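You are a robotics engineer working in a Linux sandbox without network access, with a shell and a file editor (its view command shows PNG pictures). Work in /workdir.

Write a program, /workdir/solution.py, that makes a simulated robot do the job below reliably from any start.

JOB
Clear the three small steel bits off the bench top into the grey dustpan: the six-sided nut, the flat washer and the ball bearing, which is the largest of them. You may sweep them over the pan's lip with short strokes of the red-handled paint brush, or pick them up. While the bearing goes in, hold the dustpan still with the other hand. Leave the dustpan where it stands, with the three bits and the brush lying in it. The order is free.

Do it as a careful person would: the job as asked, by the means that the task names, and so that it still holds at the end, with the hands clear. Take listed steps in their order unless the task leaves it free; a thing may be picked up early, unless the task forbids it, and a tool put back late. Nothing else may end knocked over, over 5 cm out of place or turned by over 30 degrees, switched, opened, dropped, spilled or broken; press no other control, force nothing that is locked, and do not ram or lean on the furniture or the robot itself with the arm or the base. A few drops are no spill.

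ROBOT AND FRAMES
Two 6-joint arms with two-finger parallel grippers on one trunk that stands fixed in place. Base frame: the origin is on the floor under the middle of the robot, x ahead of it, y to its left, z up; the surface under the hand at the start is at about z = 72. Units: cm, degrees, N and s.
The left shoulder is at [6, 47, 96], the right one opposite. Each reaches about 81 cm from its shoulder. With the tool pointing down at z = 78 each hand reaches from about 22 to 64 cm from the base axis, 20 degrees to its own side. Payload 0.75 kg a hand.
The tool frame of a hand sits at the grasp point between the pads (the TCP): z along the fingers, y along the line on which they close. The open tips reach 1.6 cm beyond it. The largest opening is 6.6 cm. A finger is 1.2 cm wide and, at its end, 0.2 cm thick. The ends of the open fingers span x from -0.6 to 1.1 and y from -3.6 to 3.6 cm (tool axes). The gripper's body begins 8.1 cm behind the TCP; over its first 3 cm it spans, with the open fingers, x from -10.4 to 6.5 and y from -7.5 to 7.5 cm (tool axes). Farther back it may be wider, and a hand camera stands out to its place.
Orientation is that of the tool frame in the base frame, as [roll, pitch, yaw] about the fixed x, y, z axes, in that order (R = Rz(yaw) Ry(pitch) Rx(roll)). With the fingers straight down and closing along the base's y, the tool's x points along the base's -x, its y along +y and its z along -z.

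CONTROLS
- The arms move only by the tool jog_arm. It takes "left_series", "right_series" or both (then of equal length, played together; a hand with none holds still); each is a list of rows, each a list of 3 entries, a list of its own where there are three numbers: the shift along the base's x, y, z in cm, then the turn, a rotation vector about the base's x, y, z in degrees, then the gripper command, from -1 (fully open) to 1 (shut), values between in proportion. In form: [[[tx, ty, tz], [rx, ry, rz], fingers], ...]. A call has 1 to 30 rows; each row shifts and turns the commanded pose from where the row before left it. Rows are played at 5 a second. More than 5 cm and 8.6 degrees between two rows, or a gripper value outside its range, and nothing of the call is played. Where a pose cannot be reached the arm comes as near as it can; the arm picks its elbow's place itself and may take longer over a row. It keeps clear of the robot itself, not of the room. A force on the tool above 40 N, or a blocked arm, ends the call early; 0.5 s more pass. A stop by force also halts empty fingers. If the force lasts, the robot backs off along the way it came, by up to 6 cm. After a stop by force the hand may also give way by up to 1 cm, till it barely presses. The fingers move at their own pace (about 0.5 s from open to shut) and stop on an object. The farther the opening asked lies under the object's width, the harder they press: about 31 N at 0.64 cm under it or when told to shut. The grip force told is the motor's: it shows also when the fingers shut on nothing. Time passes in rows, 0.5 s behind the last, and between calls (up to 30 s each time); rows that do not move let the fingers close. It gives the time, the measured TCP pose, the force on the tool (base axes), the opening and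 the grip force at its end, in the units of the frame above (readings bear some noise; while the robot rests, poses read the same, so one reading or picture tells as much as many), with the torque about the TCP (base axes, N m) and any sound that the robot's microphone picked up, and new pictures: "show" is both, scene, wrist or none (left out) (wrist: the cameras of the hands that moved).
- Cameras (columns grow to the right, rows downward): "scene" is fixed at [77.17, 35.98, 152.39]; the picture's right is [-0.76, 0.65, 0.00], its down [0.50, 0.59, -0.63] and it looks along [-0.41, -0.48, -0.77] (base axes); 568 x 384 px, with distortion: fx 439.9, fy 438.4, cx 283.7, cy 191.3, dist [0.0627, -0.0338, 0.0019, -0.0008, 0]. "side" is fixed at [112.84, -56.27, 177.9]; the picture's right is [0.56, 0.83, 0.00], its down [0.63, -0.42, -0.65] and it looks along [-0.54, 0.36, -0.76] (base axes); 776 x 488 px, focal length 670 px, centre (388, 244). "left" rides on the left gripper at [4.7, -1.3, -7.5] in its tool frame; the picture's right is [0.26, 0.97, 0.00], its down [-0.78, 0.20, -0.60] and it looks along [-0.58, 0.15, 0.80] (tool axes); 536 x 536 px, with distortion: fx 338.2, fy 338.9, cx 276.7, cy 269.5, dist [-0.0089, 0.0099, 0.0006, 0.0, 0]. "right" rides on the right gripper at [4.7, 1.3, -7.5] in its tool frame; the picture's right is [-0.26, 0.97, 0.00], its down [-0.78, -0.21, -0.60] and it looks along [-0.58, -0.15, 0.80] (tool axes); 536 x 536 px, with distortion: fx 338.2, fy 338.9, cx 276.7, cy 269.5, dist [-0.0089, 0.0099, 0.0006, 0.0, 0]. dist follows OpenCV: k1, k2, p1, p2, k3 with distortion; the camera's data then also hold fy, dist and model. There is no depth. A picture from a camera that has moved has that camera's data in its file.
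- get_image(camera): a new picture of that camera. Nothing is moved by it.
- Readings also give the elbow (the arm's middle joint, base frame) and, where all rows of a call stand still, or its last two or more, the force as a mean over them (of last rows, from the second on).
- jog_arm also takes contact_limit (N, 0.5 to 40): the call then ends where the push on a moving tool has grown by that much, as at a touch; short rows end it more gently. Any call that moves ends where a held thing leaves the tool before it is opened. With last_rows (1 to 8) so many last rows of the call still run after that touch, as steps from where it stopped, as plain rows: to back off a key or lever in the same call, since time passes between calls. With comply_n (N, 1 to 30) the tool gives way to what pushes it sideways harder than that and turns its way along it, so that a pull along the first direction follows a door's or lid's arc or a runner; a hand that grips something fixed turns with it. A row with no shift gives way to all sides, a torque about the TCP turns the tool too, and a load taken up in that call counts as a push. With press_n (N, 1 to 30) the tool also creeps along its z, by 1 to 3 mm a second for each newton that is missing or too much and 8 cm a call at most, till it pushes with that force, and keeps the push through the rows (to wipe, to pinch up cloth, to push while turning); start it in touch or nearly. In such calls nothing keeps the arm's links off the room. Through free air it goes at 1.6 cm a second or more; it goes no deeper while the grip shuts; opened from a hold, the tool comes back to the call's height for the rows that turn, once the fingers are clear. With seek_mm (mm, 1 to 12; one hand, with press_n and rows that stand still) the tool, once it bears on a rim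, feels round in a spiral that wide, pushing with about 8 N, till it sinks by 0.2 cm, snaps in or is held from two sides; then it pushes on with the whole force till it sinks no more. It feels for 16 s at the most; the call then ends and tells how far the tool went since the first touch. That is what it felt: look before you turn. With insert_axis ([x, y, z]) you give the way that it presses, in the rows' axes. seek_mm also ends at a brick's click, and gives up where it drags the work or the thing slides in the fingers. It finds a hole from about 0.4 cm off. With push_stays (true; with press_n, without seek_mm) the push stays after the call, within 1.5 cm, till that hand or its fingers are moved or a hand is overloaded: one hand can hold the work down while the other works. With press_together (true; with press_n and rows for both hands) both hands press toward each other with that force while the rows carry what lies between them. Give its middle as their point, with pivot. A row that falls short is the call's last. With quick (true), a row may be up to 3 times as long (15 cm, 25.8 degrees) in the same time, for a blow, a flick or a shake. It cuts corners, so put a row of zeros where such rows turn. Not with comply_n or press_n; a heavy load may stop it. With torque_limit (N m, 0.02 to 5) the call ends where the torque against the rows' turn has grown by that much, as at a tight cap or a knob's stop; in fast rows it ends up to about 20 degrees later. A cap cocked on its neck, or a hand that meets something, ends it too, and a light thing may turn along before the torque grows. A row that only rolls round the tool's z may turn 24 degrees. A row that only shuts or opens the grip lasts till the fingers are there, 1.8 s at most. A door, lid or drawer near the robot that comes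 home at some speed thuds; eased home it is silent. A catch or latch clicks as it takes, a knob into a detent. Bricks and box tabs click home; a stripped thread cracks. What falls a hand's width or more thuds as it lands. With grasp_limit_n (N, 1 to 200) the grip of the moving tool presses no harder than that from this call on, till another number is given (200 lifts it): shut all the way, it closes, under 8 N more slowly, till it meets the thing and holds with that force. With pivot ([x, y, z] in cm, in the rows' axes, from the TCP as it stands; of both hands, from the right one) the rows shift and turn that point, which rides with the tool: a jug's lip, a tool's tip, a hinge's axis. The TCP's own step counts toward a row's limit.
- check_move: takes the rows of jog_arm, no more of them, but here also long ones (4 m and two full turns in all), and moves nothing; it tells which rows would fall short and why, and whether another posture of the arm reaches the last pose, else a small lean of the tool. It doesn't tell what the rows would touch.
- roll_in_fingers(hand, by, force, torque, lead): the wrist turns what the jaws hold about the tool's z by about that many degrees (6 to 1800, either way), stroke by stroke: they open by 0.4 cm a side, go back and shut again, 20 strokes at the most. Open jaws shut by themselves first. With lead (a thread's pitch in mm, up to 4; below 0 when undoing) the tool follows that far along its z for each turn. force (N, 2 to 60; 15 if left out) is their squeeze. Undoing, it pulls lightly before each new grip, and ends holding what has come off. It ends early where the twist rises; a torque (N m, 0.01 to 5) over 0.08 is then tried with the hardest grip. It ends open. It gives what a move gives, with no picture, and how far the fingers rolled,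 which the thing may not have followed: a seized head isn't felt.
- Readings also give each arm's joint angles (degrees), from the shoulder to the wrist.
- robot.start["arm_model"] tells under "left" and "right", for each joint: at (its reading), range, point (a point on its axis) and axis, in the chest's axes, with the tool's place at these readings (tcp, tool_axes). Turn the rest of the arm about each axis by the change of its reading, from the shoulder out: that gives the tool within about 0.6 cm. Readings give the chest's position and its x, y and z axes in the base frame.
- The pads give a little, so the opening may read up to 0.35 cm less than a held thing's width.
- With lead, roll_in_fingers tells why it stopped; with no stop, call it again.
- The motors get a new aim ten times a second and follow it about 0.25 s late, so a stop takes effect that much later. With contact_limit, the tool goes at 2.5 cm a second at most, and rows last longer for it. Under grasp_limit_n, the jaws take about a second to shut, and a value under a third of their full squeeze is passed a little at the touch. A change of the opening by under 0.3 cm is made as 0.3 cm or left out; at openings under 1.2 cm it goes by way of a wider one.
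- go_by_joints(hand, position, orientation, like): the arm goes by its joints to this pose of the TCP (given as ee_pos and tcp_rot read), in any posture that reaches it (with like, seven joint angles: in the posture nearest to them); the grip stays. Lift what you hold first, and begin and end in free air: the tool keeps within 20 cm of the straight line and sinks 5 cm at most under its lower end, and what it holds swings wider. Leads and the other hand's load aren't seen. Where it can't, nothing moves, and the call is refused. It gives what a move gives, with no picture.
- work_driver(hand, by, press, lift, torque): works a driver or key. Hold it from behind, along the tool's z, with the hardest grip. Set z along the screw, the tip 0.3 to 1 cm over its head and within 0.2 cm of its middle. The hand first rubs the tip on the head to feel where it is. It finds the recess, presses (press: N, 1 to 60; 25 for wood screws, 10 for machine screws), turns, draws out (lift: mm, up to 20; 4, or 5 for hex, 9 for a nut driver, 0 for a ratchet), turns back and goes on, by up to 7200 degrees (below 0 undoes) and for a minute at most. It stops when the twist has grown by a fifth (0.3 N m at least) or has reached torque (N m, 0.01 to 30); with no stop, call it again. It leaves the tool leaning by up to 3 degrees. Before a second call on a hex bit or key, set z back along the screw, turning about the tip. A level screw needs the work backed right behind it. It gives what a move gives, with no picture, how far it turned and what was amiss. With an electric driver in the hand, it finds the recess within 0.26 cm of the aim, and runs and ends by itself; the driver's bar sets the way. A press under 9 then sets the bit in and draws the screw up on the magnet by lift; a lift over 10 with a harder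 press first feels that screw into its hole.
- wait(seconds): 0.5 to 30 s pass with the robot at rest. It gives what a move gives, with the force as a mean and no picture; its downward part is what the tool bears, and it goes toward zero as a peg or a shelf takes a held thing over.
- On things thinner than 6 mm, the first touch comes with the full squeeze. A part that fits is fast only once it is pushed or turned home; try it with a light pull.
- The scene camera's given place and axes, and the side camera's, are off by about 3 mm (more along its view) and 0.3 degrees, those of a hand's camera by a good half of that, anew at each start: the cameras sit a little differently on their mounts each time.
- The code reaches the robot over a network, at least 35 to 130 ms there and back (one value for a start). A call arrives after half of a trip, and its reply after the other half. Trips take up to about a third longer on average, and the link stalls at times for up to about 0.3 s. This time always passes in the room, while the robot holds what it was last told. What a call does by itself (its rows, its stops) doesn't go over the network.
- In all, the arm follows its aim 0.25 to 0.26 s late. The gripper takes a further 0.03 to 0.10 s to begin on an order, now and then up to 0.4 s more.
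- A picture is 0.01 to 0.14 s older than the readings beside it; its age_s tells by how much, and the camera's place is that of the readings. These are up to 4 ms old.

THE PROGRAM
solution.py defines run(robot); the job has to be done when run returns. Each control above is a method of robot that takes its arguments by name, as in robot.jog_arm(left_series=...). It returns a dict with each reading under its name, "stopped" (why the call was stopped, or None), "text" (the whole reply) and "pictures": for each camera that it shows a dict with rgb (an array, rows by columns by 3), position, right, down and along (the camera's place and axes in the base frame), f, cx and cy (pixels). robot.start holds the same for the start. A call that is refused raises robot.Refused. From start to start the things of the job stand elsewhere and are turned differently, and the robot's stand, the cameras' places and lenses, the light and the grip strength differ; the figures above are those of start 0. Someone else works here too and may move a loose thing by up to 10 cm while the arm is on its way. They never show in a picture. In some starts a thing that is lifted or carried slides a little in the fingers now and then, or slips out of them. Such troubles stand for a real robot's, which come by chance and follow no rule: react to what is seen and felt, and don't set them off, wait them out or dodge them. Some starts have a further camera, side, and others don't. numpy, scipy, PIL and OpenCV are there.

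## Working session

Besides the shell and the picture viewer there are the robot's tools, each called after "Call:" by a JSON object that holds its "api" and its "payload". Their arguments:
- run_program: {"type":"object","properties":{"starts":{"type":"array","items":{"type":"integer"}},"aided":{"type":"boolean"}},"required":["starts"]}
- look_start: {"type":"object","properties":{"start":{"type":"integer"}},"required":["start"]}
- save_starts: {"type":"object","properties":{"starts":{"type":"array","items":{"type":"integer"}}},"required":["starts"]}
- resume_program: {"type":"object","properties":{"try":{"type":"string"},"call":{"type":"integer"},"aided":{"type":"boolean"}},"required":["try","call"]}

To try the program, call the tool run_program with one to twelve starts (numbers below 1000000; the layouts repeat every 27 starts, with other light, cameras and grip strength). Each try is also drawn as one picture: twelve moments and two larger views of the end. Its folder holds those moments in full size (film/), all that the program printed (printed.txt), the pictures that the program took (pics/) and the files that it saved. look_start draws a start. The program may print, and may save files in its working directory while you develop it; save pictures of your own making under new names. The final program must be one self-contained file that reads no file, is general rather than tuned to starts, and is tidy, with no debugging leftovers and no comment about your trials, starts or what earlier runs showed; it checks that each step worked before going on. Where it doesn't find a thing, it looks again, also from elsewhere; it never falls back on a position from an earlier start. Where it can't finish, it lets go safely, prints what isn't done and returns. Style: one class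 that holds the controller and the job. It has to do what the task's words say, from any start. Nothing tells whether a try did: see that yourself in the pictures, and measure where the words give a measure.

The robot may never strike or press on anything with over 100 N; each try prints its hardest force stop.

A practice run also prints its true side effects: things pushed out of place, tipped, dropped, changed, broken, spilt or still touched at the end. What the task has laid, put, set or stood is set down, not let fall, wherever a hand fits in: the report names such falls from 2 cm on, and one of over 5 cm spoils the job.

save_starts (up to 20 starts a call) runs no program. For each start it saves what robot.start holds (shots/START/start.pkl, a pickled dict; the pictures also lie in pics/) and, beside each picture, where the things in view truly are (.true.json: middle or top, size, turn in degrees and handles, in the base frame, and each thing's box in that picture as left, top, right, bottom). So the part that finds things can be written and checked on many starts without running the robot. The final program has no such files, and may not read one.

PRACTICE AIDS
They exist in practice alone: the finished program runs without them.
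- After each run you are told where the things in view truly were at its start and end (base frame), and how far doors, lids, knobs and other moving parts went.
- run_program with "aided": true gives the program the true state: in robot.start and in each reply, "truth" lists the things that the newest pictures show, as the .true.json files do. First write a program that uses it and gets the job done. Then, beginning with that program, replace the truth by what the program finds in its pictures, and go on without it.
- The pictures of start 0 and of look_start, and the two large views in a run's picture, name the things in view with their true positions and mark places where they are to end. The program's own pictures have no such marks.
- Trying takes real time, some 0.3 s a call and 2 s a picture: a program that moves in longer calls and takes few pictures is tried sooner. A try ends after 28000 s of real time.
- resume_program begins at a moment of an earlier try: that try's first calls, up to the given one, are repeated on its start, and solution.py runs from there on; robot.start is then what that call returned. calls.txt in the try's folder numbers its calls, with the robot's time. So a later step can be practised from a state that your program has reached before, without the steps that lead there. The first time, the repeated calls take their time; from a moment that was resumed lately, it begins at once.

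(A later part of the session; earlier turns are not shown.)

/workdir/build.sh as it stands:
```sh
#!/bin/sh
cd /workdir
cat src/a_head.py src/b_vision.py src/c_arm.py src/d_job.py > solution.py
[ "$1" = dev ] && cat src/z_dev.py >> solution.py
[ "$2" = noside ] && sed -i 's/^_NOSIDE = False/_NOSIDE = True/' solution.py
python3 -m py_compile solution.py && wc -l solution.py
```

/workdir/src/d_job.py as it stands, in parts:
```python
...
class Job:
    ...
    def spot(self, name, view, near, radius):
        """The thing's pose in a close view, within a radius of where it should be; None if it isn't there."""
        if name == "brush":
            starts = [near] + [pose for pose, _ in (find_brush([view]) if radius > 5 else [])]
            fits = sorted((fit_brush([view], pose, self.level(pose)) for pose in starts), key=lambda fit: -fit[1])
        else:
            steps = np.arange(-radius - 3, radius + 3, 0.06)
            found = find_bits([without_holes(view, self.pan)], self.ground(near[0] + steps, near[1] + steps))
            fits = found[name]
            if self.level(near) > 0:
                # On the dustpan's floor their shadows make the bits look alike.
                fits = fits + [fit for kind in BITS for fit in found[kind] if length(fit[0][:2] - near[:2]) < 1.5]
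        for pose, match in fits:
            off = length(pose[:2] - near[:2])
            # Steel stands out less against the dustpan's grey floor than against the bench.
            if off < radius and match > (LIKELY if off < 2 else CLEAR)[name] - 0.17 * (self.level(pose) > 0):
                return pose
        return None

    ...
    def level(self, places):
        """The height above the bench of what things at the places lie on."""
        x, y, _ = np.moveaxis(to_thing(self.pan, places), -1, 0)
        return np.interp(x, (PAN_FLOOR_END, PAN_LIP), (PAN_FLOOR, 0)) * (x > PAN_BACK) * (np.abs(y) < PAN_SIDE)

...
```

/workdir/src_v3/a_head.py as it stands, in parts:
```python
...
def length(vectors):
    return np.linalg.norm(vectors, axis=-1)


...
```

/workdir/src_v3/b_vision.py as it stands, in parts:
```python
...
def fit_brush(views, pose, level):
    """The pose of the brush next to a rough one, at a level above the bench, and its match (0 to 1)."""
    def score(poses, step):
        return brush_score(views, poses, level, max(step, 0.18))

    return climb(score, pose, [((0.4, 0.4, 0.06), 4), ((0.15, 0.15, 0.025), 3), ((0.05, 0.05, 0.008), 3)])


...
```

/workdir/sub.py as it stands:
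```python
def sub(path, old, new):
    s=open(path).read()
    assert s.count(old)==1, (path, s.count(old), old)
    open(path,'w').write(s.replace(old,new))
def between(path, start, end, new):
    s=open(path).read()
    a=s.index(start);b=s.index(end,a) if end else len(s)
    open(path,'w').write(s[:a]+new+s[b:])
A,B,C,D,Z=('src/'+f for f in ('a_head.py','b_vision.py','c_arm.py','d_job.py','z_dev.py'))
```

```bash
cd /workdir && python3 - <<'EOF'
from sub import *
sub(D,"""            fits = sorted((fit_brush([view], pose, self.level(pose)) for pose in starts), key=lambda fit: -fit[1])
""","""            fits = [fit_brush([view], pose, self.level(pose)) for pose in starts]
            # The picture's edge may cut off much of the handle, so a fit where it is expected counts for more.
            fits.sort(key=lambda fit: -fit[1] - 0.12 * (length(fit[0][:2] - near[:2]) < 2))
""")
EOF
awk 'length>120' src/[a-d]*.py; ./build.sh dev
python3 - <<'EOF'
import numpy as np
rng=np.random.default_rng(20271227)
print([int(27*rng.integers(20,30000)+L) for L in (6,11,13,22,9,23)])
print([int(27*rng.integers(20,30000)+L) for L in rng.permutation(27)])
EOF
```

```text
1450 solution.py
[216249, 745562, 219172, 741631, 626004, 535703]
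[258214, 746994, 77963, 725077, 423322, 354827, 511389, 32256, 103244, 498738, 53367, 664336, 531722, 312623, 361131, 737564, 706994, 783223, 249868, 548453, 23244, 68692, 246294, 74275, 79820, 396282, 731101]
```

Call:
{"api": "run_program", "payload": {"starts": [216249,745562,219172,741631,626004,535703], "aided": true}}

```text
start 216249: the program ran to its end; ended at 287 s after 208 calls; force stops 0; side effects: none; picture: runs/025_start216249/film.png
truly, at the start (base frame, cm): nut middle [28.7, 21.9, 72.4], turned 68.0 degrees; dustpan middle [51.6, 1.8, 75.2], turned 12.0 degrees; washer middle [47.6, 26.0, 72.1], turned -8.0 degrees; spare bearing middle [39.4, 32.8, 72.5], turned -136.0 degrees; paint brush middle [60.7, -23.0, 72.8], turned 170.0 degrees; burnt copper hank middle [52.5, -38.4, 72.9], turned -55.0 degrees
truly, at the end (base frame, cm): nut middle [55.5, 5.2, 72.8], turned -129.0 degrees; dustpan middle [51.5, 1.9, 75.2], turned 11.0 degrees; washer middle [51.5, 8.4, 72.5], turned -156.0 degrees; spare bearing middle [55.3, 10.6, 72.9], turned 5.0 degrees; paint brush middle [58.0, 3.3, 73.2], turned -113.0 degrees; burnt copper hank middle [52.5, -38.4, 72.9], turned -55.0 degrees; burnt copper hank middle [53.6, -44.1, 72.9], turned -160.0 degrees; copper scrap tray middle [55.5, -42.7, 73.7], turned -88.0 degrees; burnt copper hank middle [57.9, -40.5, 72.9], turned -102.0 degrees; burnt copper hank middle [57.6, -47.7, 72.9], turned -32.0 degrees; taped screwdriver middle [70.6, 53.2, 72.9], turned 21.0 degrees
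truly, parts that move: pliers handle turns from 0 (shut) to 32 (open) degrees: -0 at the start, -0 to -0 on the way, -0 at the end; kitchen scale tare button slides from 0 (shut) to 2 (open) mm: -0 at the start, -0 to -0 on the way, -0 at the end
Setback: the washer isn't under the hand any more.
Setback: the washer isn't where it was seen.
The bits and the brush lie in the dustpan.
calls 208 pictures 56 t 286.1

start 745562: the program ran to its end; ended at 263 s after 196 calls; force stops 0; side effects: none; picture: runs/025_start745562/film.png
truly, at the start (base frame, cm): nut middle [59.3, 24.4, 72.4], turned -85.0 degrees; dustpan middle [53.0, 6.4, 75.2], turned 169.0 degrees; washer middle [56.8, 26.0, 72.1], turned -15.0 degrees; spare bearing middle [29.3, 24.3, 72.5], turned 90.0 degrees; paint brush middle [65.0, -18.9, 72.8], turned -177.0 degrees
truly, at the end (base frame, cm): nut middle [45.7, 18.2, 72.8], turned 53.0 degrees; dustpan middle [53.1, 7.1, 75.2], turned 169.0 degrees; washer middle [43.2, 9.1, 72.6], turned -47.0 degrees; spare bearing middle [46.7, 14.1, 73.0], turned 160.0 degrees; paint brush middle [48.7, 6.8, 73.2], turned -137.0 degrees; burnt copper hank middle [57.5, -35.6, 72.9], turned -55.0 degrees; burnt copper hank middle [58.6, -41.3, 72.9], turned -160.0 degrees; copper scrap tray middle [60.5, -39.9, 73.7], turned -88.0 degrees; burnt copper hank middle [62.9, -37.7, 72.9], turned -102.0 degrees; burnt copper hank middle [62.6, -44.9, 72.9], turned -32.0 degrees
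truly, parts that move: parts drawer slides from 0 (shut) to 320 (open) mm: 0 at the start, 0 to 0 on the way, 0 at the end; tape drawer slides from 0 (shut) to 320 (open) mm: 0 at the start, 0 to 0 on the way, 0 at the end; kitchen scale tare button slides from 0 (shut) to 2 (open) mm: -0 at the start, -0 to -0 on the way, -0 at the end; pliers handle turns from 0 (shut) to 32 (open) degrees: -0 at the start, -0 to -0 on the way, -0 at the end
The bits and the brush lie in the dustpan.
calls 196 pictures 49 t 261.7

start 219172: the program ran to its end; ended at 306 s after 224 calls; force stops 0; side effects: none; picture: runs/025_start219172/film.png
truly, at the start (base frame, cm): nut middle [38.5, 38.8, 72.4], turned -81.0 degrees; dustpan middle [54.4, 7.6, 75.2], turned 18.0 degrees; washer middle [48.5, 31.1, 72.1], turned -137.0 degrees; spare bearing middle [38.4, 44.9, 72.5], turned -107.0 degrees; paint brush middle [64.2, -20.6, 72.8], turned 152.0 degrees
truly, at the end (base frame, cm): nut middle [56.7, 8.8, 72.8], turned 36.0 degrees; dustpan middle [54.2, 8.0, 75.2], turned 17.0 degrees; washer middle [53.8, 17.0, 72.5], turned -20.0 degrees; spare bearing middle [55.1, 12.9, 72.9], turned 103.0 degrees; paint brush middle [61.8, 10.5, 73.2], turned -71.0 degrees; burnt copper hank middle [52.5, -34.1, 72.9], turned -55.0 degrees; burnt copper hank middle [53.6, -39.8, 72.9], turned -160.0 degrees; copper scrap tray middle [55.5, -38.4, 73.7], turned -88.0 degrees; burnt copper hank middle [57.9, -36.2, 72.9], turned -102.0 degrees; burnt copper hank middle [57.6, -43.4, 72.9], turned -32.0 degrees; taped screwdriver middle [70.6, 53.2, 72.9], turned 21.0 degrees
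truly, parts that move: kitchen scale tare button slides from 0 (shut) to 2 (open) mm: -0 at the start, -0 to -0 on the way, -0 at the end; pliers handle turns from 0 (shut) to 32 (open) degrees: -0 at the start, -0 to -0 on the way, -0 at the end
The bits and the brush lie in the dustpan.
calls 224 pictures 56 t 304.7

start 741631: the program ran to its end; ended at 278 s after 221 calls; force stops 0; side effects: none; picture: runs/025_start741631/film.png
truly, at the start (base frame, cm): nut middle [47.3, 25.4, 72.4], turned -141.0 degrees; dustpan middle [44.1, -1.7, 75.2], turned -81.0 degrees; washer middle [46.6, 29.2, 72.1], turned -45.0 degrees; spare bearing middle [37.5, 22.4, 72.5], turned -113.0 degrees; paint brush middle [52.0, -27.5, 72.8], turned 0.0 degrees; taped screwdriver middle [70.6, 48.2, 72.9], turned 21.0 degrees
truly, at the end (base frame, cm): nut middle [38.4, -2.1, 72.7], turned -22.0 degrees; dustpan middle [44.3, -1.8, 75.2], turned -82.0 degrees; washer middle [42.5, -3.1, 72.5], turned 113.0 degrees; spare bearing middle [38.0, -6.0, 72.9], turned -114.0 degrees; paint brush middle [44.3, -9.1, 73.2], turned 38.0 degrees; burnt copper hank middle [52.5, -46.2, 72.9], turned -55.0 degrees; burnt copper hank middle [53.6, -51.9, 72.9], turned -160.0 degrees; copper scrap tray middle [55.5, -50.5, 73.7], turned -88.0 degrees; burnt copper hank middle [57.9, -48.3, 72.9], turned -102.0 degrees; burnt copper hank middle [57.6, -55.5, 72.9], turned -32.0 degrees; taped screwdriver middle [70.6, 48.2, 72.9], turned 21.0 degrees
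truly, parts that move: pliers handle turns from 0 (shut) to 32 (open) degrees: -0 at the start, -0 to -0 on the way, -0 at the end; kitchen scale tare button slides from 0 (shut) to 2 (open) mm: -0 at the start, -0 to -0 on the way, -0 at the end
The bits and the brush lie in the dustpan.
calls 221 pictures 56 t 277.3

start 626004: the program ran to its end; ended at 396 s after 245 calls; force stops 0; side effects: none; picture: runs/025_start626004/film.png
truly, at the start (base frame, cm): nut middle [35.4, 24.5, 72.4], turned 58.0 degrees; dustpan middle [45.9, -0.3, 75.2], turned 172.0 degrees; washer middle [45.5, 27.5, 72.1], turned -135.0 degrees; spare bearing middle [38.3, 34.7, 72.5], turned 134.0 degrees; paint brush middle [53.2, -28.7, 72.8], turned 10.0 degrees; taped screwdriver middle [70.6, 53.2, 72.9], turned 21.0 degrees
truly, at the end (base frame, cm): nut middle [46.1, -1.4, 72.7], turned -121.0 degrees; dustpan middle [45.9, 0.0, 75.2], turned 172.0 degrees; washer middle [35.8, 3.9, 72.6], turned -140.0 degrees; spare bearing middle [39.1, 9.3, 73.0], turned 36.0 degrees; paint brush middle [39.4, -0.5, 73.2], turned 53.0 degrees; burnt copper hank middle [48.7, -44.7, 72.9], turned -55.0 degrees; burnt copper hank middle [49.8, -50.4, 72.9], turned -160.0 degrees; copper scrap tray middle [51.7, -49.0, 73.7], turned -88.0 degrees; burnt copper hank middle [54.1, -46.8, 72.9], turned -102.0 degrees; burnt copper hank middle [53.8, -54.0, 72.9], turned -32.0 degrees; taped screwdriver middle [70.6, 53.2, 72.9], turned 21.0 degrees
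truly, parts that move: parts drawer slides from 0 (shut) to 320 (open) mm: 0 at the start, 0 to 0 on the way, 0 at the end; kitchen scale tare button slides from 0 (shut) to 2 (open) mm: -0 at the start, -0 to -0 on the way, -0 at the end; pliers handle turns from 0 (shut) to 32 (open) degrees: -0 at the start, -0 to -0 on the way, -0 at the end
Setback: the brush isn't where it was seen.
The bits and the brush lie in the dustpan.
calls 245 pictures 82 t 365.0

start 535703: the program ran to its end; ended at 249 s after 181 calls; force stops 0; side effects: none; picture: runs/025_start535703/film.png
truly, at the start (base frame, cm): nut middle [32.1, 24.9, 72.4], turned 131.0 degrees; dustpan middle [42.1, 3.9, 75.2], turned 92.0 degrees; washer middle [44.7, 25.0, 72.1], turned -139.0 degrees; spare bearing middle [36.2, 44.9, 72.5], turned 99.0 degrees; paint brush middle [60.2, -19.3, 72.8], turned 89.0 degrees; taped screwdriver middle [70.6, 48.2, 72.9], turned 21.0 degrees
truly, at the end (base frame, cm): nut middle [48.3, 6.0, 72.8], turned -67.0 degrees; dustpan middle [42.2, 3.8, 75.2], turned 93.0 degrees; washer middle [42.0, 5.7, 72.5], turned -66.0 degrees; spare bearing middle [35.1, 11.5, 73.0], turned 81.0 degrees; paint brush middle [40.9, 9.9, 73.2], turned 33.0 degrees; burnt copper hank middle [52.5, -36.2, 72.9], turned -55.0 degrees; burnt copper hank middle [53.6, -41.9, 72.9], turned -160.0 degrees; copper scrap tray middle [55.5, -40.5, 73.7], turned -88.0 degrees; burnt copper hank middle [57.9, -38.3, 72.9], turned -102.0 degrees; burnt copper hank middle [57.6, -45.5, 72.9], turned -32.0 degrees; taped screwdriver middle [70.6, 48.2, 72.9], turned 21.0 degrees
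truly, parts that move: parts drawer slides from 0 (shut) to 320 (open) mm: 0 at the start, 0 to 0 on the way, 0 at the end; kitchen scale tare button slides from 0 (shut) to 2 (open) mm: -0 at the start, -0 to -0 on the way, -0 at the end; pliers handle turns from 0 (shut) to 32 (open) degrees: -0 at the start, -0 to -0 on the way, -0 at the end
Setback: the left hand's move ended early (stopped in row 28 (left hand): the held thing left the tool; the commanded pose is now the measured one).
The bits and the brush lie in the dustpan.
calls 181 pictures 48 t 248.0
```

```bash
cd /workdir && python3 chk.py 025; grep -n -i -E "brush|Setback" runs/025_start626004/log.txt | cut -c1-220 | head -80
```

```text
025_start216249 L6 pan0.3 hold['-15/2.16']  be(5,8) wa(1,6) nu(5,2) br(7,0) droop 8 tours 1 touches 8 maxh 0.43
025_start219172 L13 pan0.4 hold['-15/2.14']  be(2,4) wa(2,9) nu(3,0) br(8,0) droop 8 tours 1 touches 10 maxh 0.84
025_start535703 L23 pan0.2 hold['-14/2.16']  be(8,7) wa(2,0) nu(2,-6) br(6,1) droop 4 tours 1 touches 7 maxh 0.56
025_start626004 L9 pan0.3 hold['1/0.27']  be(8,-8) wa(11,-2) nu(-0,1) br(6,1) droop 4 tours 3 touches 8 maxh 0.19
025_start741631 L22 pan0.3 hold['-15/2.16']  be(3,-7) wa(1,-2) nu(-1,-6) br(7,-1) droop 0 tours 1 touches 10 maxh 0.74
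025_start745562 L11 pan0.7 hold['9/0.25']  be(8,-6) wa(10,-0) nu(9,-9) br(4,1) droop 0 tours 1 touches 9 maxh 0.16
20:  fit_brush [81.2 49.2 50. ] -> [81.15 48.8  48.8 ] 0.54 level 0.0
21:  fit_brush [ 54.  -28.4  10. ] -> [ 53.8  -28.15  12.98] 0.47 level 0.0
22:  fit_brush [  75.26   41.47 -130.  ] -> [  74.96   41.67 -132.46] 0.56 level 0.0
23:  fit_brush [  71.07   46.   -150.  ] -> [  71.12   46.3  -150.11] 0.54 level 0.0
56:  fit_brush [ 54.  -28.4  10. ] -> [ 53.65 -28.2   11.03] 0.63 level 0.0
57:  fit_brush [  44.52  -29.79 -170.  ] -> [  44.82  -29.74 -170.92] 0.50 level 0.0
58:  fit_brush [79.6 50.8 30. ] -> [79.55 50.65 27.02] 0.50 level 0.0
59:  fit_brush [  71.07   46.   -150.  ] -> [  71.07   46.3  -149.54] 0.51 level 0.0
61:plan brush right cost 7.0 direct True tilt 0 w2.3 yaw 11 goal [6. 1.]
62:plan brush right cost 7.0 direct True tilt 0 w2.3 yaw 11 goal [6. 1.]
137:> put_away brush [call 83 t=157.1]
138:  > sight brush [call 83 t=157.1]
139:    plan brush right cost 7.2 direct True tilt 0 w2.3 yaw 11 goal [6. 1.]
144:    fit_brush [ 54.  -28.4  10. ] -> [ 53.9  -28.25  10.46] 0.94 level 0.0
145:    fit_brush [  44.52  -29.79 -170.  ] -> [  44.77  -29.79 -170.97] 0.71 level 0.0
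146:    fit_brush [  40.52  -30.59 -170.  ] -> [  40.72  -30.99 -167.54] 0.70 level 0.0
147:    fit_brush [  54.   -27.6 -100. ] -> [ 53.75 -28.3  -99.54] 0.70 level 0.0
148:    fit_brush [ 53.65 -28.2   11.03] -> [ 53.9  -28.25  10.11] 0.94 level 0.0
149:    fit_brush [ 53.9  -28.25  10.46] -> [ 53.9  -28.25  10.46] 0.94 level 0.0
150:    fit_brush [  44.77  -29.79 -170.97] -> [  44.77  -29.79 -170.97] 0.71 level 0.0
151:    fit_brush [  40.72  -30.99 -167.54] -> [  40.12  -30.99 -168.05] 0.73 level 0.0
152:    fit_brush [ 53.75 -28.3  -99.54] -> [  53.75  -28.05 -100.63] 0.71 level 0.0
153:    spot brush near [ 53.65 -28.2   11.03] -> [ 53.9  -28.25  10.11] truth ([53.2, -28.7, 72.8], 10.0, 0)
154:  > pick brush [call 87 t=164.2]
159:    fit_brush [ 53.9  -28.25  10.11] -> [ 54.2  -28.1   10.11] 0.89 level 0.0
160:    spot brush near [ 53.9  -28.25  10.11] -> [ 54.2  -28.1   10.11] truth ([53.2, -28.7, 72.8], 10.0, 0)
174:    fit_brush [ 54.2  -28.1   10.11] -> [ 54.35 -28.1    9.66] 0.92 level 0.0
175:    spot brush near [ 54.2  -28.1   10.11] -> [ 54.35 -28.1    9.66] truth ([53.2, -28.7, 72.8], 10.0, 0)
178:    grip brush [-3.18  0.    1.6 ] tilt 0 w 2.36
191:    level_brush droop 4 truth ([38.5, -1.6, 93.5], 54.0, 1)
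211:    fit_brush [40.4  0.4 50. ] -> [39.95  0.15 53.44] 0.97 level 0.0
212:    fit_brush [ 39.6   0.4 -60. ] -> [ 39.9   -0.05 -57.77] 0.83 level 0.0
213:    fit_brush [  70.27   46.   -150.  ] -> [  70.47   46.4  -150.97] 0.94 level 0.0
214:    fit_brush [  33.66   -7.33 -130.  ] -> [  34.26   -7.33 -127.99] 0.70 level 0.0
215:    fit_brush [40.32  0.49 52.29] -> [39.87  0.09 53.27] 0.96 level 0.3
216:    fit_brush [39.95  0.15 53.44] -> [39.8   0.   53.44] 0.96 level 0.3
217:    fit_brush [  70.47   46.4  -150.97] -> [  70.47   46.4  -150.97] 0.94 level 0.0
218:    fit_brush [ 39.9   -0.05 -57.77] -> [ 39.8   -0.2  -58.97] 0.82 level 0.3
219:    fit_brush [  34.26   -7.33 -127.99] -> [  34.21   -7.33 -127.99] 0.70 level 0.3
220:    spot brush near [40.32  0.49 52.29] -> [39.87  0.09 53.27] truth ([39.4, -0.5, 73.2], 54.0, 1)
352:  fit_brush [81.2 49.2 50. ] -> [81.05 48.9  48.34] 0.58 level 0.0
353:  fit_brush [ 65.2  30.  140. ] -> [ 64.9   29.65 146.25] 0.60 level 0.0
354:  fit_brush [ 71.33  26.   -30.  ] -> [ 71.43  25.55 -28.11] 0.75 level 0.0
355:  fit_brush [ 61.2  30.8 150. ] -> [ 63.1   30.15 149.43] 0.55 level 0.0
357:plan brush left cost 18.6 direct True tilt 25 w2.3 yaw -28 goal [ 6. -0.]
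358:plan brush left cost 18.6 direct True tilt 25 w2.3 yaw -28 goal [ 6. -0.]
361:> put_away brush [call 206 t=292.8]
362:  > sight brush [call 206 t=292.8]
363:    plan brush left cost 18.6 direct True tilt 25 w2.3 yaw -28 goal [ 6. -0.]
366:    fit_brush [  65.2   30.8 -100. ] -> [  64.3    31.4  -102.23] 0.64 level 0.0
367:    fit_brush [65.2 38.8 90. ] -> [65.95 40.35 82.78] 0.50 level 0.0
368:    fit_brush [  64.3    31.4  -102.23] -> [  64.3    31.4  -102.23] 0.64 level 0.0
369:    fit_brush [65.95 40.35 82.78] -> [65.6  40.55 92.06] 0.43 level 0.0
370:    spot brush near [ 71.43  25.55 -28.11] -> None truth ([39.4, -0.5, 73.2], 53.0, 1)
371:    ! sight the brush isn't where it was seen
372:  ! put_away the brush isn't where it was seen
374:> put_away brush [call 209 t=310.3]
383:    fit_brush [79.6 50.8 30. ] -> [79.25 51.15 33.32] 0.54 level 0.0
384:    fit_brush [  71.07   46.   -150.  ] -> [  71.07   46.35 -150.97] 0.56 level 0.0
385:    fit_brush [  74.46   41.47 -130.  ] -> [  74.71   41.67 -132.46] 0.58 level 0.0
386:    fit_brush [39.6 -0.4 50. ] -> [40.05 -0.3  51.89] 0.47 level 0.0
423:    fit_brush [39.6 -0.4 50. ] -> [39.85 -0.1  52.46] 0.66 level 0.0
424:    fit_brush [  34.    -7.6 -130. ] -> [  34.25   -7.4  -128.45] 0.47 level 0.0
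425:    fit_brush [  70.27   46.   -150.  ] -> [  70.77   46.45 -150.97] 0.57 level 0.0
426:    fit_brush [78.  51.6 40. ] -> [79.25 51.3  34.04] 0.57 level 0.0
434:  fit_brush [81.2 49.2 50. ] -> [81.1  48.95 47.99] 0.58 level 0.0
435:  fit_brush [ 68.93  26.   -30.  ] -> [ 70.73  24.55 -34.87] 0.69 level 0.0
436:  fit_brush [  71.07   46.   -150.  ] -> [  71.12   46.35 -150.97] 0.57 level 0.0
437:  fit_brush [  74.46   41.47 -130.  ] -> [  74.66   41.62 -132.46] 0.59 level 0.0
```

```bash
cd /workdir && ls runs/025_start626004/pics | head -100 | tr '\n' ' '; sed -n 1,24p runs/025_start626004/log.txt | cut -c1-200; sed -n 340,440p runs/025_start626004/log.txt | cut -c1-200
```

```text
000_left.json 000_left.png 000_right.json 000_right.png 000_scene.json 000_scene.png 000_side.json 000_side.png 004_left.json 004_left.png 008_right.json 008_right.png 010_scene.json 010_scene.png 011_side.json 011_side.png 012_left.json 012_left.png 013_right.json 013_right.png 016_left.json 016_left.png 018_left.json 018_left.png 020_left.json 020_left.png 023_left.json 023_left.png 025_left.json 025_left.png 028_left.json 028_left.png 032_right.json 032_right.png 034_right.json 034_right.png 037_right.json 037_right.png 039_right.json 039_right.png 042_right.json 042_right.png 044_right.json 044_right.png 049_right.json 049_right.png 050_scene.json 050_scene.png 051_side.json 051_side.png 058_left.json 058_left.png 061_left.json 061_left.png 072_left.json 072_left.png 077_left.json 077_left.png 078_scene.json 078_scene.png 079_side.json 079_side.png 092_left.json 092_left.png 093_scene.json 093_scene.png 094_side.json 094_side.png 102_right.json 102_right.png 106_right.json 106_right.png 117_right.json 117_right.png 122_right.json 122_right.png 123_scene.json 123_scene.png 124_side.json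 124_side.png 140_right.json 140_right.png 141_scene.json 141_scene.png 142_side.json 142_side.png 146_left.json 146_left.png 150_left.json 150_left.png 159_left.json 159_left.png 164_left.json 164_left.png 165_scene.json 165_scene.png 166_side.json 166_side.png 182_left.json 182_left.png look #0 l z101.3 reg shift [-0.16  0.16  0.13] twist [ 1.93 -0.69  3.24]
look #1 r z104.9 reg shift [0.5  0.46 0.04] twist [ 0.41 -0.07 -2.2 ]
> tour  [call 0 t=0]
    follow r n11 at [ 32.69 -37.58  97.55] miss [-0.31  0.02  0.55] 0.8 sag [-0.34 -0.73 -0.39  0.85  1.35 -0.5 ] F[12.9, 4.7, 2.4] w6.61
  follow l n13 at [32.07 30.14 94.04] miss [0.07 0.14 0.04] 1.5 sag [ 0.93  0.64 -0.78 -1.09  1.29  1.15] F[13.4, -7.6, 0.6] w6.61
  look #2 l z93.9 reg shift [ 0.62  0.75 -0.07] twist [0.51 0.38 2.77]
    follow l n12 at [32.96 37.48 96.99] miss [-0.04 -0.12 -0.01] 1.5 sag [ 0.04 -0.06 -0.06 -0.13  0.17  0.38] F[12.5, -5.1, -1.1] w6.61
  follow r n12 at [ 32.01 -30.23  93.77] miss [ 0.01 -0.23 -0.23] 1.9 sag [-0.96  0.39 -1.13  1.26  2.77 -1.57] F[-9.3, -7.7, -1.1] w6.61
  look #3 r z93.7 reg shift [0.42 0.46 0.19] twist [ 0.64 -0.17 -2.76]
    follow r n12 at [ 33.26 -37.47  97.17] miss [0.26 0.13 0.17] 2.1 sag [-0.79 -0.57 -0.52  1.1   0.99 -1.47] F[12.4, 5.8, -0.3] w6.61
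look #4 l z97.0 reg shift [ 0.16  0.16 -0.03] twist [ 1.72 -0.26  3.19]
look #5 r z97.0 reg shift [0.63 0.49 0.04] twist [ 0.72 -0.29 -2.68]
> search  [call 11 t=18.4]
  fit_pan [ 46.4   0.4 170. ] -> [ 46.4    0.32 172.29] 0.44
  fit_pan [ 34.4   3.4 -10. ] -> [34.1  3.1 -8.4] 0.16
  fit_pan [35.  -3.8 80. ] -> [35.28 -3.18 81.09] 0.16
  fit_pan [  47.    -2.6 -115. ] -> [  46.1    -2.18 -107.61] 0.18
  locate_pan [ 46.4    0.32 172.29] 0.44 was None truth ([45.9, -0.3, 75.2], 172.0, 0)
  bits bearing:38.6/35.3=0.46,68.2/42.4=0.27 washer:45.8/28.1=0.43,43.9/26.9=0.32 nut:35.7/25.1=0.38,65.8/39.3=0.31,51.9/-13.6=0.31
  fit_brush [81.2 49.2 50. ] -> [81.15 48.8  48.8 ] 0.54 level 0.0
  fit_brush [ 54.  -28.4  10. ] -> [ 53.8  -28.15  12.98] 0.47 level 0.0
  fit_brush [  75.26   41.47 -130.  ] -> [  74.96   41.67 -132.46] 0.56 level 0.0
  fit_brush [  71.07   46.   -150.  ] -> [  71.12   46.3  -150.11] 0.54 level 0.0
search pan [ 46.4    0.32 172.29] ([45.9, -0.3, 75.2], 172.0, 0) be None br None wa None nu None
    fit_pan [ 46.4    0.56 172.01] -> [ 46.4    0.66 172.29] 0.39
    locate_pan [ 46.4    0.66 172.29] 0.39 was [ 46.4    0.56 172.01] truth ([45.9, 0.0, 75.2], 172.0, 0)
    bits bearing: washer: nut:46.6/-0.6=0.55,41.1/3.1=0.33
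    spot nut near [ 46.53  -0.67 152.01] -> [46.59 -0.55  0.  ] truth ([46.1, -1.4, 72.7], -121.0, 0)
  follow l n1 at [42.52  1.27 84.77] miss [ 0.04  0.02 -0.1 ] 0.2 sag [ 0.07  2.46 -2.03 -0.45  2.93  0.39] F[15.0, -18.6, -4.5] w2.96
  follow l n29 at [32.93 37.56 97.46] miss [-0.07 -0.04  0.46] 3.4 sag [-0.43 -0.13 -0.38  0.11  0.48 -0.31] F[12.8, -5.7, -0.3] w2.96
look #39 l z97.6 reg shift [0.22 0.3  0.07] twist [ 1.23 -0.09  3.13]
look #40 r z98.4 reg shift [0.64 0.67 0.08] twist [ 0.53 -0.16 -2.72]
> search  [call 206 t=292.8]
  fit_pan [ 46.4    0.66 172.29] -> [ 46.4    0.74 172.01] 0.39
  locate_pan [ 46.4    0.74 172.01] 0.39 was [ 46.4    0.66 172.29] truth ([45.9, 0.0, 75.2], 172.0, 0)
  bits bearing:39.4/10.0=0.31,37.3/8.3=0.31 washer:36.2/4.5=0.37,47.2/-1.3=0.27,33.8/2.7=0.27 nut:44.3/-2.5=0.33,60.9/30.0=0.26,65.6/39.3=0.26
  fit_brush [81.2 49.2 50. ] -> [81.05 48.9  48.34] 0.58 level 0.0
  fit_brush [ 65.2  30.  140. ] -> [ 64.9   29.65 146.25] 0.60 level 0.0
  fit_brush [ 71.33  26.   -30.  ] -> [ 71.43  25.55 -28.11] 0.75 level 0.0
  fit_brush [ 61.2  30.8 150. ] -> [ 63.1   30.15 149.43] 0.55 level 0.0
search pan [ 46.4    0.74 172.01] ([45.9, 0.0, 75.2], 172.0, 0) be [39.71  9.94 -0.29] br [ 71.43  25.55 -28.11] wa [36.28  4.4   0.  ] nu [46.58 -0.47 -0.29]
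plan brush left cost 18.6 direct True tilt 25 w2.3 yaw -28 goal [ 6. -0.]
plan brush left cost 18.6 direct True tilt 25 w2.3 yaw -28 goal [ 6. -0.]
plan bearing left cost 9.3 direct True tilt 0 w3.5 yaw 280 goal [ 8.1 -8.4]
plan bearing left cost 7.2 direct True tilt 5 w3.5 yaw 270 goal [ 8.1 -8.4]
> put_away brush [call 206 t=292.8]
  > sight brush [call 206 t=292.8]
    plan brush left cost 18.6 direct True tilt 25 w2.3 yaw -28 goal [ 6. -0.]
    follow l n22 at [62.66 30.41 84.03] miss [-0.44  0.41 -0.97] 2.6 sag [-0.32  0.93 -1.1   1.3   2.57 -1.14] F[-19.3, 4.2, 2.7] w4.56
    look #41 l z84.0 reg shift [ 0.72  0.68 -0.09] twist [-0.99  1.23  2.78]
    fit_brush [  65.2   30.8 -100. ] -> [  64.3    31.4  -102.23] 0.64 level 0.0
    fit_brush [65.2 38.8 90. ] -> [65.95 40.35 82.78] 0.50 level 0.0
    fit_brush [  64.3    31.4  -102.23] -> [  64.3    31.4  -102.23] 0.64 level 0.0
    fit_brush [65.95 40.35 82.78] -> [65.6  40.55 92.06] 0.43 level 0.0
    spot brush near [ 71.43  25.55 -28.11] -> None truth ([39.4, -0.5, 73.2], 53.0, 1)
    ! sight the brush isn't where it was seen
  ! put_away the brush isn't where it was seen
  follow l n1 at [62.75 30.95 83.98] miss [-0.09 -0.06 -0.87] 1.1 sag [-0.4   2.02 -1.56  1.4   2.85 -1.5 ] F[22.5, -6.8, -4.6] w4.56
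> put_away brush [call 209 t=310.3]
    follow l n1 at [62.61 31.06 84.8 ] miss [ 0.13 -0.09 -0.07] 0.4 sag [-0.46  2.21 -1.68  1.4   2.47 -1.68] F[22.1, -5.4, -5.8] w4.56
    follow l n22 at [32.89 37.31 97.56] miss [-0.11 -0.29  0.56] 3.4 sag [-0.31 -0.24 -0.37  0.25  0.39 -0.68] F[12.9, -4.1, 0.5] w4.56
  look #42 l z97.7 reg shift [0.21 0.26 0.06] twist [ 1.32 -0.12  3.22]
  look #43 r z98.4 reg shift [0.65 0.67 0.09] twist [ 0.54 -0.12 -2.73]
  > search  [call 215 t=316.4]
    fit_pan [ 46.4    0.74 172.01] -> [ 46.4    0.74 172.01] 0.39
    locate_pan [ 46.4    0.74 172.01] 0.39 was [ 46.4    0.74 172.01] truth ([45.9, 0.0, 75.2], 172.0, 0)
    bits bearing:39.4/10.0=0.32,37.3/8.3=0.31 washer:36.2/4.4=0.33,33.8/2.7=0.28,47.2/-1.3=0.27 nut:67.0/52.5=0.35,44.3/-2.5=0.32,61.1/30.1=0.27
    fit_brush [79.6 50.8 30. ] -> [79.25 51.15 33.32] 0.54 level 0.0
    fit_brush [  71.07   46.   -150.  ] -> [  71.07   46.35 -150.97] 0.56 level 0.0
    fit_brush [  74.46   41.47 -130.  ] -> [  74.71   41.67 -132.46] 0.58 level 0.0
    fit_brush [39.6 -0.4 50. ] -> [40.05 -0.3  51.89] 0.47 level 0.0
  search pan [ 46.4    0.74 172.01] ([45.9, 0.0, 75.2], 172.0, 0) be [39.71  9.94 -0.29] br None wa [36.28  4.4   0.  ] nu [46.58 -0.47 -0.29]
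  > tour  [call 215 t=316.4]
    follow l n6 at [35.57 36.2  93.88] miss [-0.43  0.2  -0.12] 0.9 sag [-0.54 -0.51  0.2   0.77  0.82 -0.94] F[-12.2, 3.0, -0.6] w4.56
    look #44 l z93.8 reg shift [0.23 0.34 0.03] twist [ 1.62 -0.25  2.94]
    follow l n6 at [44.02 29.8  93.51] miss [ 0.02 -0.2  -0.49] 0.7 sag [-0.49 -0.28  0.87  0.12 -0.48 -0.69] F[-15.3, 8.0, -2.8] w4.56
    look #45 l z93.5 reg shift [ 0.26  0.33 -0.  ] twist [ 1.63 -0.07  2.9 ]
    follow l n5 at [42.36 14.01 93.87] miss [ 0.36  0.01 -0.13] 0.4 sag [-0.28  0.58 -0.3   0.34  0.17 -0.65] F[-16.0, 14.6, -3.9] w4.56
    look #46 l z93.9 reg shift [0.47 0.44 0.04] twist [1.22 0.39 2.98]
    follow l n7 at [33.94 10.14 93.56] miss [-0.06  0.14 -0.44] 1.0 sag [ 0.08  0.98 -0.05 -0.26  0.23 -0.17] F[8.5, -10.3, -1.8] w4.56
    look #47 l z93.5 reg shift [0.53 0.59 0.07] twist [0.87 0.38 2.95]
    follow l n10 at [36.04 14.01 94.01] miss [0.04 0.01 0.01] 1.3 sag [ 0.48  1.67 -1.12 -1.06  1.62  0.58] F[13.5, -16.0, 1.9] w4.56
    look #48 l z93.9 reg shift [-1.54 -0.72  0.5 ] twist [0.39 0.6  2.46]
    follow l n7 at [36.01 33.85 94.52] miss [ 0.01 -0.15  0.52] 0.5 sag [ 0.08  1.47 -1.97 -0.74  2.82  0.38] F[15.1, -7.0, 1.7] w4.56
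    look #49 l z94.0 reg shift [0.31 0.52 0.13] twist [1.2  0.   3.13]
      follow l n21 at [32.92 37.72 96.99] miss [-0.08  0.12 -0.01] 2.5 sag [-0.13 -0.33 -0.14 -0.17  0.36  0.1 ] F[12.6, -5.0, -0.2] w4.56
    follow r n6 at [ 35.5  -36.05  94.  ] miss [-0.5  -0.05  0.  ] 0.7 sag [-0.04 -1.09  0.18  0.31  1.   -0.49] F[-10.4, -4.5, -0.3] w3.5
    look #50 r z93.9 reg shift [ 0.44  0.39 -0.06] twist [ 0.34 -0.76 -2.43]
    follow r n6 at [ 44.28 -30.01  93.28] miss [ 0.28 -0.01 -0.72] 0.9 sag [-0.52 -0.06  0.14  0.98  0.22 -0.56] F[-13.5, -6.3, -3.3] w3.5
    look #51 r z93.3 reg shift [0.59 0.39 0.12] twist [ 0.75 -0.35 -2.67]
    follow r n5 at [ 41.87 -14.19  93.99] miss [-0.13 -0.19 -0.01] 0.1 sag [-0.53 -0.55  0.96  0.85 -0.17 -0.47] F[-13.8, -14.8, -3.9] w3.5
    look #52 r z93.9 reg shift [0.56 0.54 0.08] twist [ 0.41 -0.12 -2.51]
    follow r n7 at [34.01 -9.87 93.62] miss [ 0.01  0.13 -0.38] 1.5 sag [-0.7   0.75 -0.33  1.45  1.17 -0.88] F[13.1, 15.9, 1.3] w3.5
    look #53 r z93.5 reg shift [0.38 0.49 0.07] twist [ 0.47 -0.21 -2.59]
    follow r n10 at [ 36.   -14.05  94.02] miss [ 0.   -0.05  0.02] 1.6 sag [-0.49  1.64 -1.73  0.87  3.17 -0.72] F[12.7, 16.5, 1.8] w3.5
    look #54 r z94.0 reg shift [ 2.46 -1.23 -0.2 ] twist [ 7.42  0.41 -2.81]
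    follow r n6 at [ 35.86 -33.94  94.47] miss [-0.14  0.06  0.47] 0.8 sag [ 0.08  0.75 -1.67  0.33  3.51 -0.17] F[10.7, 8.7, 0.8] w3.5
    look #55 r z94.7 reg shift [1.04 0.06 0.05] twist [ 2.15  0.71 -2.48]
      follow r n21 at [ 33.27 -37.64  97.13] miss [ 0.27 -0.04  0.13] 2.6 sag [-0.8  -0.48 -0.73  1.19  1.35 -1.62] F[9.8, 6.2, -0.7] w3.5
  > search  [call 241 t=365.0]
    fit_pan [ 46.4    0.74 172.01] -> [ 46.4    0.64 172.29] 0.37
    fit_pan [ 46.4   0.4 175. ] -> [ 46.4    0.6  172.48] 0.37
    fit_pan [  48.2   -2.6 -110. ] -> [  48.08   -2.38 -110.  ] 0.11
    fit_pan [38.  1. -5.] -> [37.8   1.5  -5.92] 0.16
    fit_pan [ 27.8   5.8 -25. ] -> [ 27.18   6.44 -31.82] 0.14
    locate_pan [ 46.4    0.6  172.48] 0.37 was [ 46.4    0.74 172.01] truth ([45.9, 0.0, 75.2], 172.0, 0)
    bits bearing:39.3/9.8=0.29 washer:33.8/2.7=0.30,66.1/39.6=0.27,36.3/4.5=0.26 nut:59.0/-7.8=0.30,64.4/-22.5=0.26,49.9/43.4=0.25
    fit_brush [39.6 -0.4 50. ] -> [39.85 -0.1  52.46] 0.66 level 0.0
    fit_brush [  34.    -7.6 -130. ] -> [  34.25   -7.4  -128.45] 0.47 level 0.0
    fit_brush [  70.27   46.   -150.  ] -> [  70.77   46.45 -150.97] 0.57 level 0.0
    fit_brush [78.  51.6 40. ] -> [79.25 51.3  34.04] 0.57 level 0.0
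  search pan [ 46.4    0.64 172.29] ([45.9, 0.0, 75.2], 172.0, 0) be [39.67  9.8   0.  ] br [39.85 -0.1  52.46] wa [36.26  4.25  0.29] nu [46.59 -0.57  0.  ]
look #56 l z96.8 reg shift [0.23 0.29 0.05] twist [ 1.34 -0.08  3.17]
look #57 r z97.1 reg shift [0.67 0.57 0.09] twist [ 0.68 -0.11 -2.75]
> search  [call 245 t=365.0]
  fit_pan [ 46.4    0.64 172.29] -> [ 46.32   0.64 172.29] 0.39
  locate_pan [ 46.32   0.64 172.29] 0.39 was [ 46.4    0.64 172.29] truth ([45.9, 0.0, 75.2], 172.0, 0)
  bits bearing:39.4/10.0=0.31,37.3/8.3=0.31 washer:36.2/4.4=0.35,33.8/2.7=0.28,47.2/-1.3=0.26 nut:44.3/-2.5=0.32,60.8/29.9=0.30,67.1/52.5=0.29
  fit_brush [81.2 49.2 50. ] -> [81.1  48.95 47.99] 0.58 level 0.0
  fit_brush [ 68.93  26.   -30.  ] -> [ 70.73  24.55 -34.87] 0.69 level 0.0
  fit_brush [  71.07   46.   -150.  ] -> [  71.12   46.35 -150.97] 0.57 level 0.0
  fit_brush [  74.46   41.47 -130.  ] -> [  74.66   41.62 -132.46] 0.59 level 0.0
search pan [ 46.32   0.64 172.29] ([45.9, 0.0, 75.2], 172.0, 0) be [39.59  9.8   0.  ] br [39.77 -0.1  52.46] wa [36.18  4.25  0.29] nu [46.51 -0.57  0.  ]
```

View /workdir/runs/025_start626004/film.png

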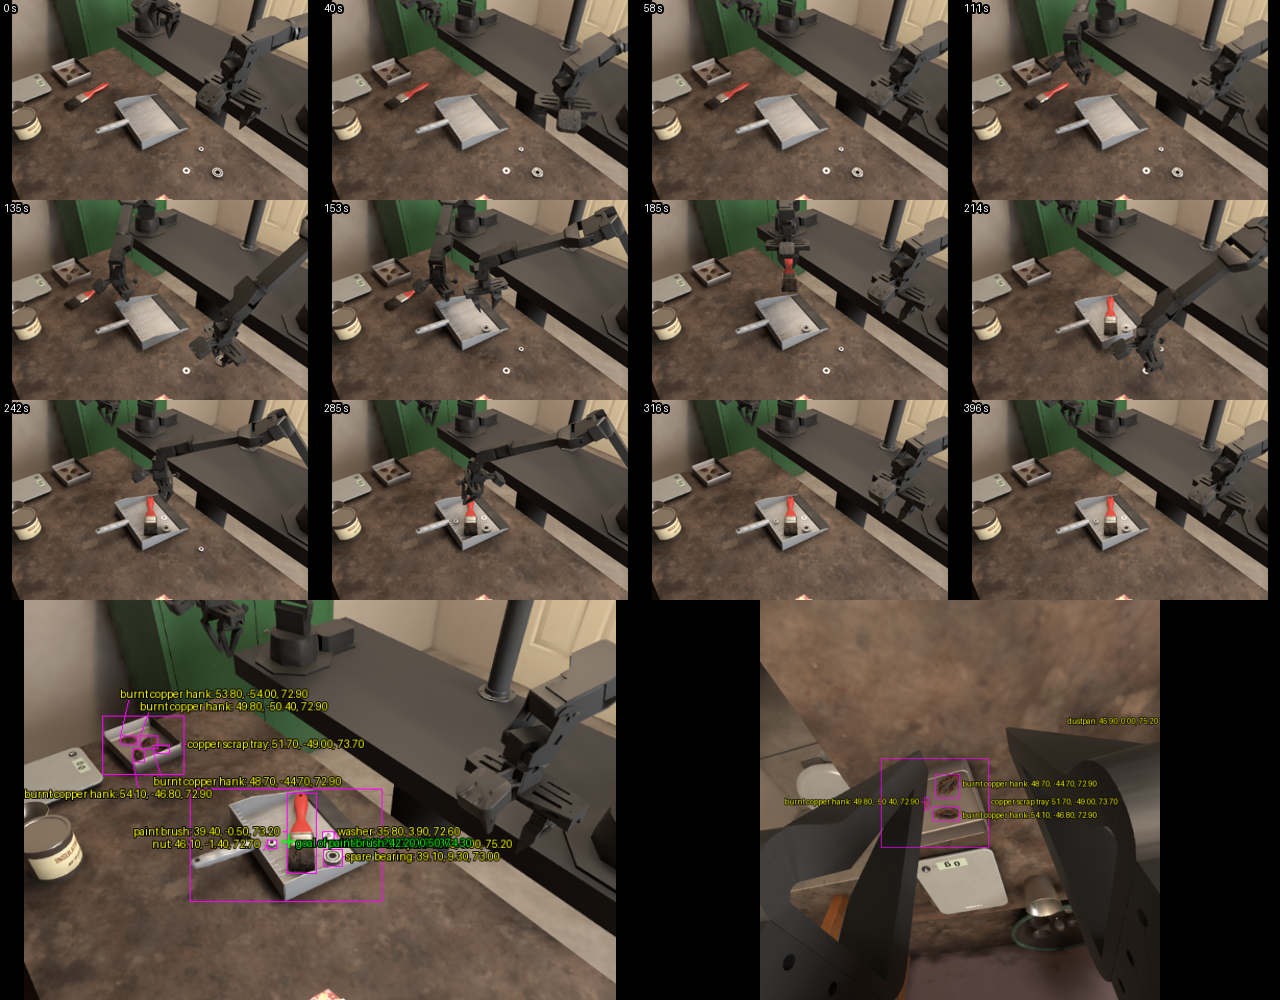

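```bash
cd /workdir && cat src/z_dev.py | head -60; python3 - <<'EOF'
import cv2,numpy as np,glob
d='runs/025_start626004/pics/'
fs=sorted(glob.glob(d+'2*.png'));print(fs)
ims=[cv2.imread(d+f) for f in ('010_scene.png','011_side.png','012_left.png','013_right.png')]
def red(im):
    r,g,b=np.moveaxis(np.log(cv2.GaussianBlur(im[...,::-1].astype(np.float32),(0,0),0.6)+8),2,0)
    return np.repeat((np.clip((r-g-abs(g-b)-0.27)/0.13,-1,1)*127+128).astype(np.uint8)[...,None],3,2)
rs=lambda im:cv2.resize(im,(int(im.shape[1]*330/im.shape[0]),330))
cv2.imwrite('v/x.png',np.vstack([np.hstack([rs(i) for i in ims]),np.hstack([rs(red(i)) for i in ims])]))
EOF
```

```text
# ================================================================ development only
import pickle as _pickle, traceback as _tb
np.set_printoptions(precision=2, suppress=True, linewidth=220)
_LOG = open("log.txt", "w")
_N = {"bearing": "spare bearing", "washer": "washer", "nut": "nut", "brush": "paint brush"}
_T = {}
_NOSIDE = False
_VIEWS = []
_DEPTH = [0]
def _log(*a):
    print("  " * _DEPTH[0] + " ".join(str(x) for x in a), file=_LOG, flush=True)
class _Spy:
    def __init__(self, robot):
        self._r = robot; self.start = robot.start; self.Refused = robot.Refused; self.calls = 0; self.t = 0; self.last = None; self.pics = 0
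        self._truth(robot.start)
        if _NOSIDE: self.start = {**robot.start, "pictures": {k: v for k, v in robot.start["pictures"].items() if k != "side"}}
    def _truth(self, r):
        for t in r.get("truth") or []:
            _T[t["name"]] = t
    def __getattr__(self, name):
        def call(**k):
            r = getattr(self._r, name)(**k); self.calls += 1; self._truth(r)
            if "time_s" in r: self.t = r["time_s"]; self.last = r
            if name == "get_image": self.pics += 1
            if name == "jog_arm" and (r["stopped"] or "reach" in r["text"]): _log("TEXT", r["stopped"], "|", r["text"][:300].replace("\n", " / "))
            return r
        return call
def _wrap(name, note):
    inner = getattr(Job, name)
    def outer(self, *a, **k):
        big = name in ("put_away", "sight", "pick", "set_down", "hold_pan", "touch", "search", "let_go", "park", "tour")
        if big and name not in ("let_go", "park"): _log(">", name, a[0] if a and isinstance(a[0], str) else "", f"[call {self.robot.calls} t={self.robot.t}]")
        _DEPTH[0] += big
        try:
            out = inner(self, *a, **k)
        except RuntimeError as e:
            if big: _log("!", name, e)
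            raise
        finally:
            _DEPTH[0] -= big
        text = note and note(self, out, *a, **k)
        if text: _log(name, text)
        return out
    setattr(Job, name, outer)
def _deg(p): return None if p is None else np.r_[p[:2], np.degrees(wrap(p[2]))]
def _tru(n):
    t = _T.get(_N.get(n, n)); return t and (t["centre"], t["yaw"], t["tilt"])
def _n_follow(self, out, hand, path):
    goal = self.pose_at(hand, path[-1]); now = self.pose(hand)
    return f"{hand.name[0]} n{len(path)} at {now[0]} miss {now[0]-goal[0]} {np.degrees(length(rotvec(now[1]@goal[1].T))):.1f} sag {np.degrees(hand.sag)} F{self.robot.last[hand.name+'_wrist_force']} w{hand.width}"
def _n_look(self, out, hand, picture=None):
    _VIEWS.append(dict(kind=hand.name, rgb=out.rgb.astype(np.uint8), seen=out.seen > 0.5, pos=out.pos, axes=out.axes, focal=out.focal, centre=out.centre, dist=out.dist, pose=self.pose(hand), pan=self.pan, places=dict(self.places), truth=dict(_T)))
    return f"#{len(_VIEWS)-1} {hand.name[0]} z{hand.pos[2]:.1f} {_REG[0]} shift {hand.shift} twist {np.degrees(hand.twist)}"
_REG = ["-"]
_register = register
def register(*a):
    out = _register(*a); _REG[0] = "REGFAIL" if out is None else "reg"; return out
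_look = Job.look
['runs/025_start626004/pics/205_left.png', 'runs/025_start626004/pics/206_scene.png', 'runs/025_start626004/pics/207_side.png', 'runs/025_start626004/pics/221_left.png', 'runs/025_start626004/pics/222_scene.png', 'runs/025_start626004/pics/223_side.png', 'runs/025_start626004/pics/226_scene.png', 'runs/025_start626004/pics/227_side.png', 'runs/025_start626004/pics/228_left.png', 'runs/025_start626004/pics/229_right.png', 'runs/025_start626004/pics/232_left.png', 'runs/025_start626004/pics/236_scene.png', 'runs/025_start626004/pics/237_side.png', 'runs/025_start626004/pics/238_left.png', 'runs/025_start626004/pics/239_right.png', 'runs/025_start626004/pics/241_left.png', 'runs/025_start626004/pics/243_left.png', 'runs/025_start626004/pics/245_left.png', 'runs/025_start626004/pics/248_left.png', 'runs/025_start626004/pics/250_left.png', 'runs/025_start626004/pics/252_left.png', 'runs/025_start626004/pics/255_right.png', 'runs/025_start626004/pics/257_right.png', 'runs/025_start626004/pics/260_right.png', 'runs/025_start626004/pics/262_right.png', 'runs/025_start626004/pics/264_right.png', 'runs/025_start626004/pics/266_right.png', 'runs/025_start626004/pics/268_scene.png', 'runs/025_start626004/pics/269_side.png', 'runs/025_start626004/pics/270_left.png', 'runs/025_start626004/pics/271_right.png']
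```

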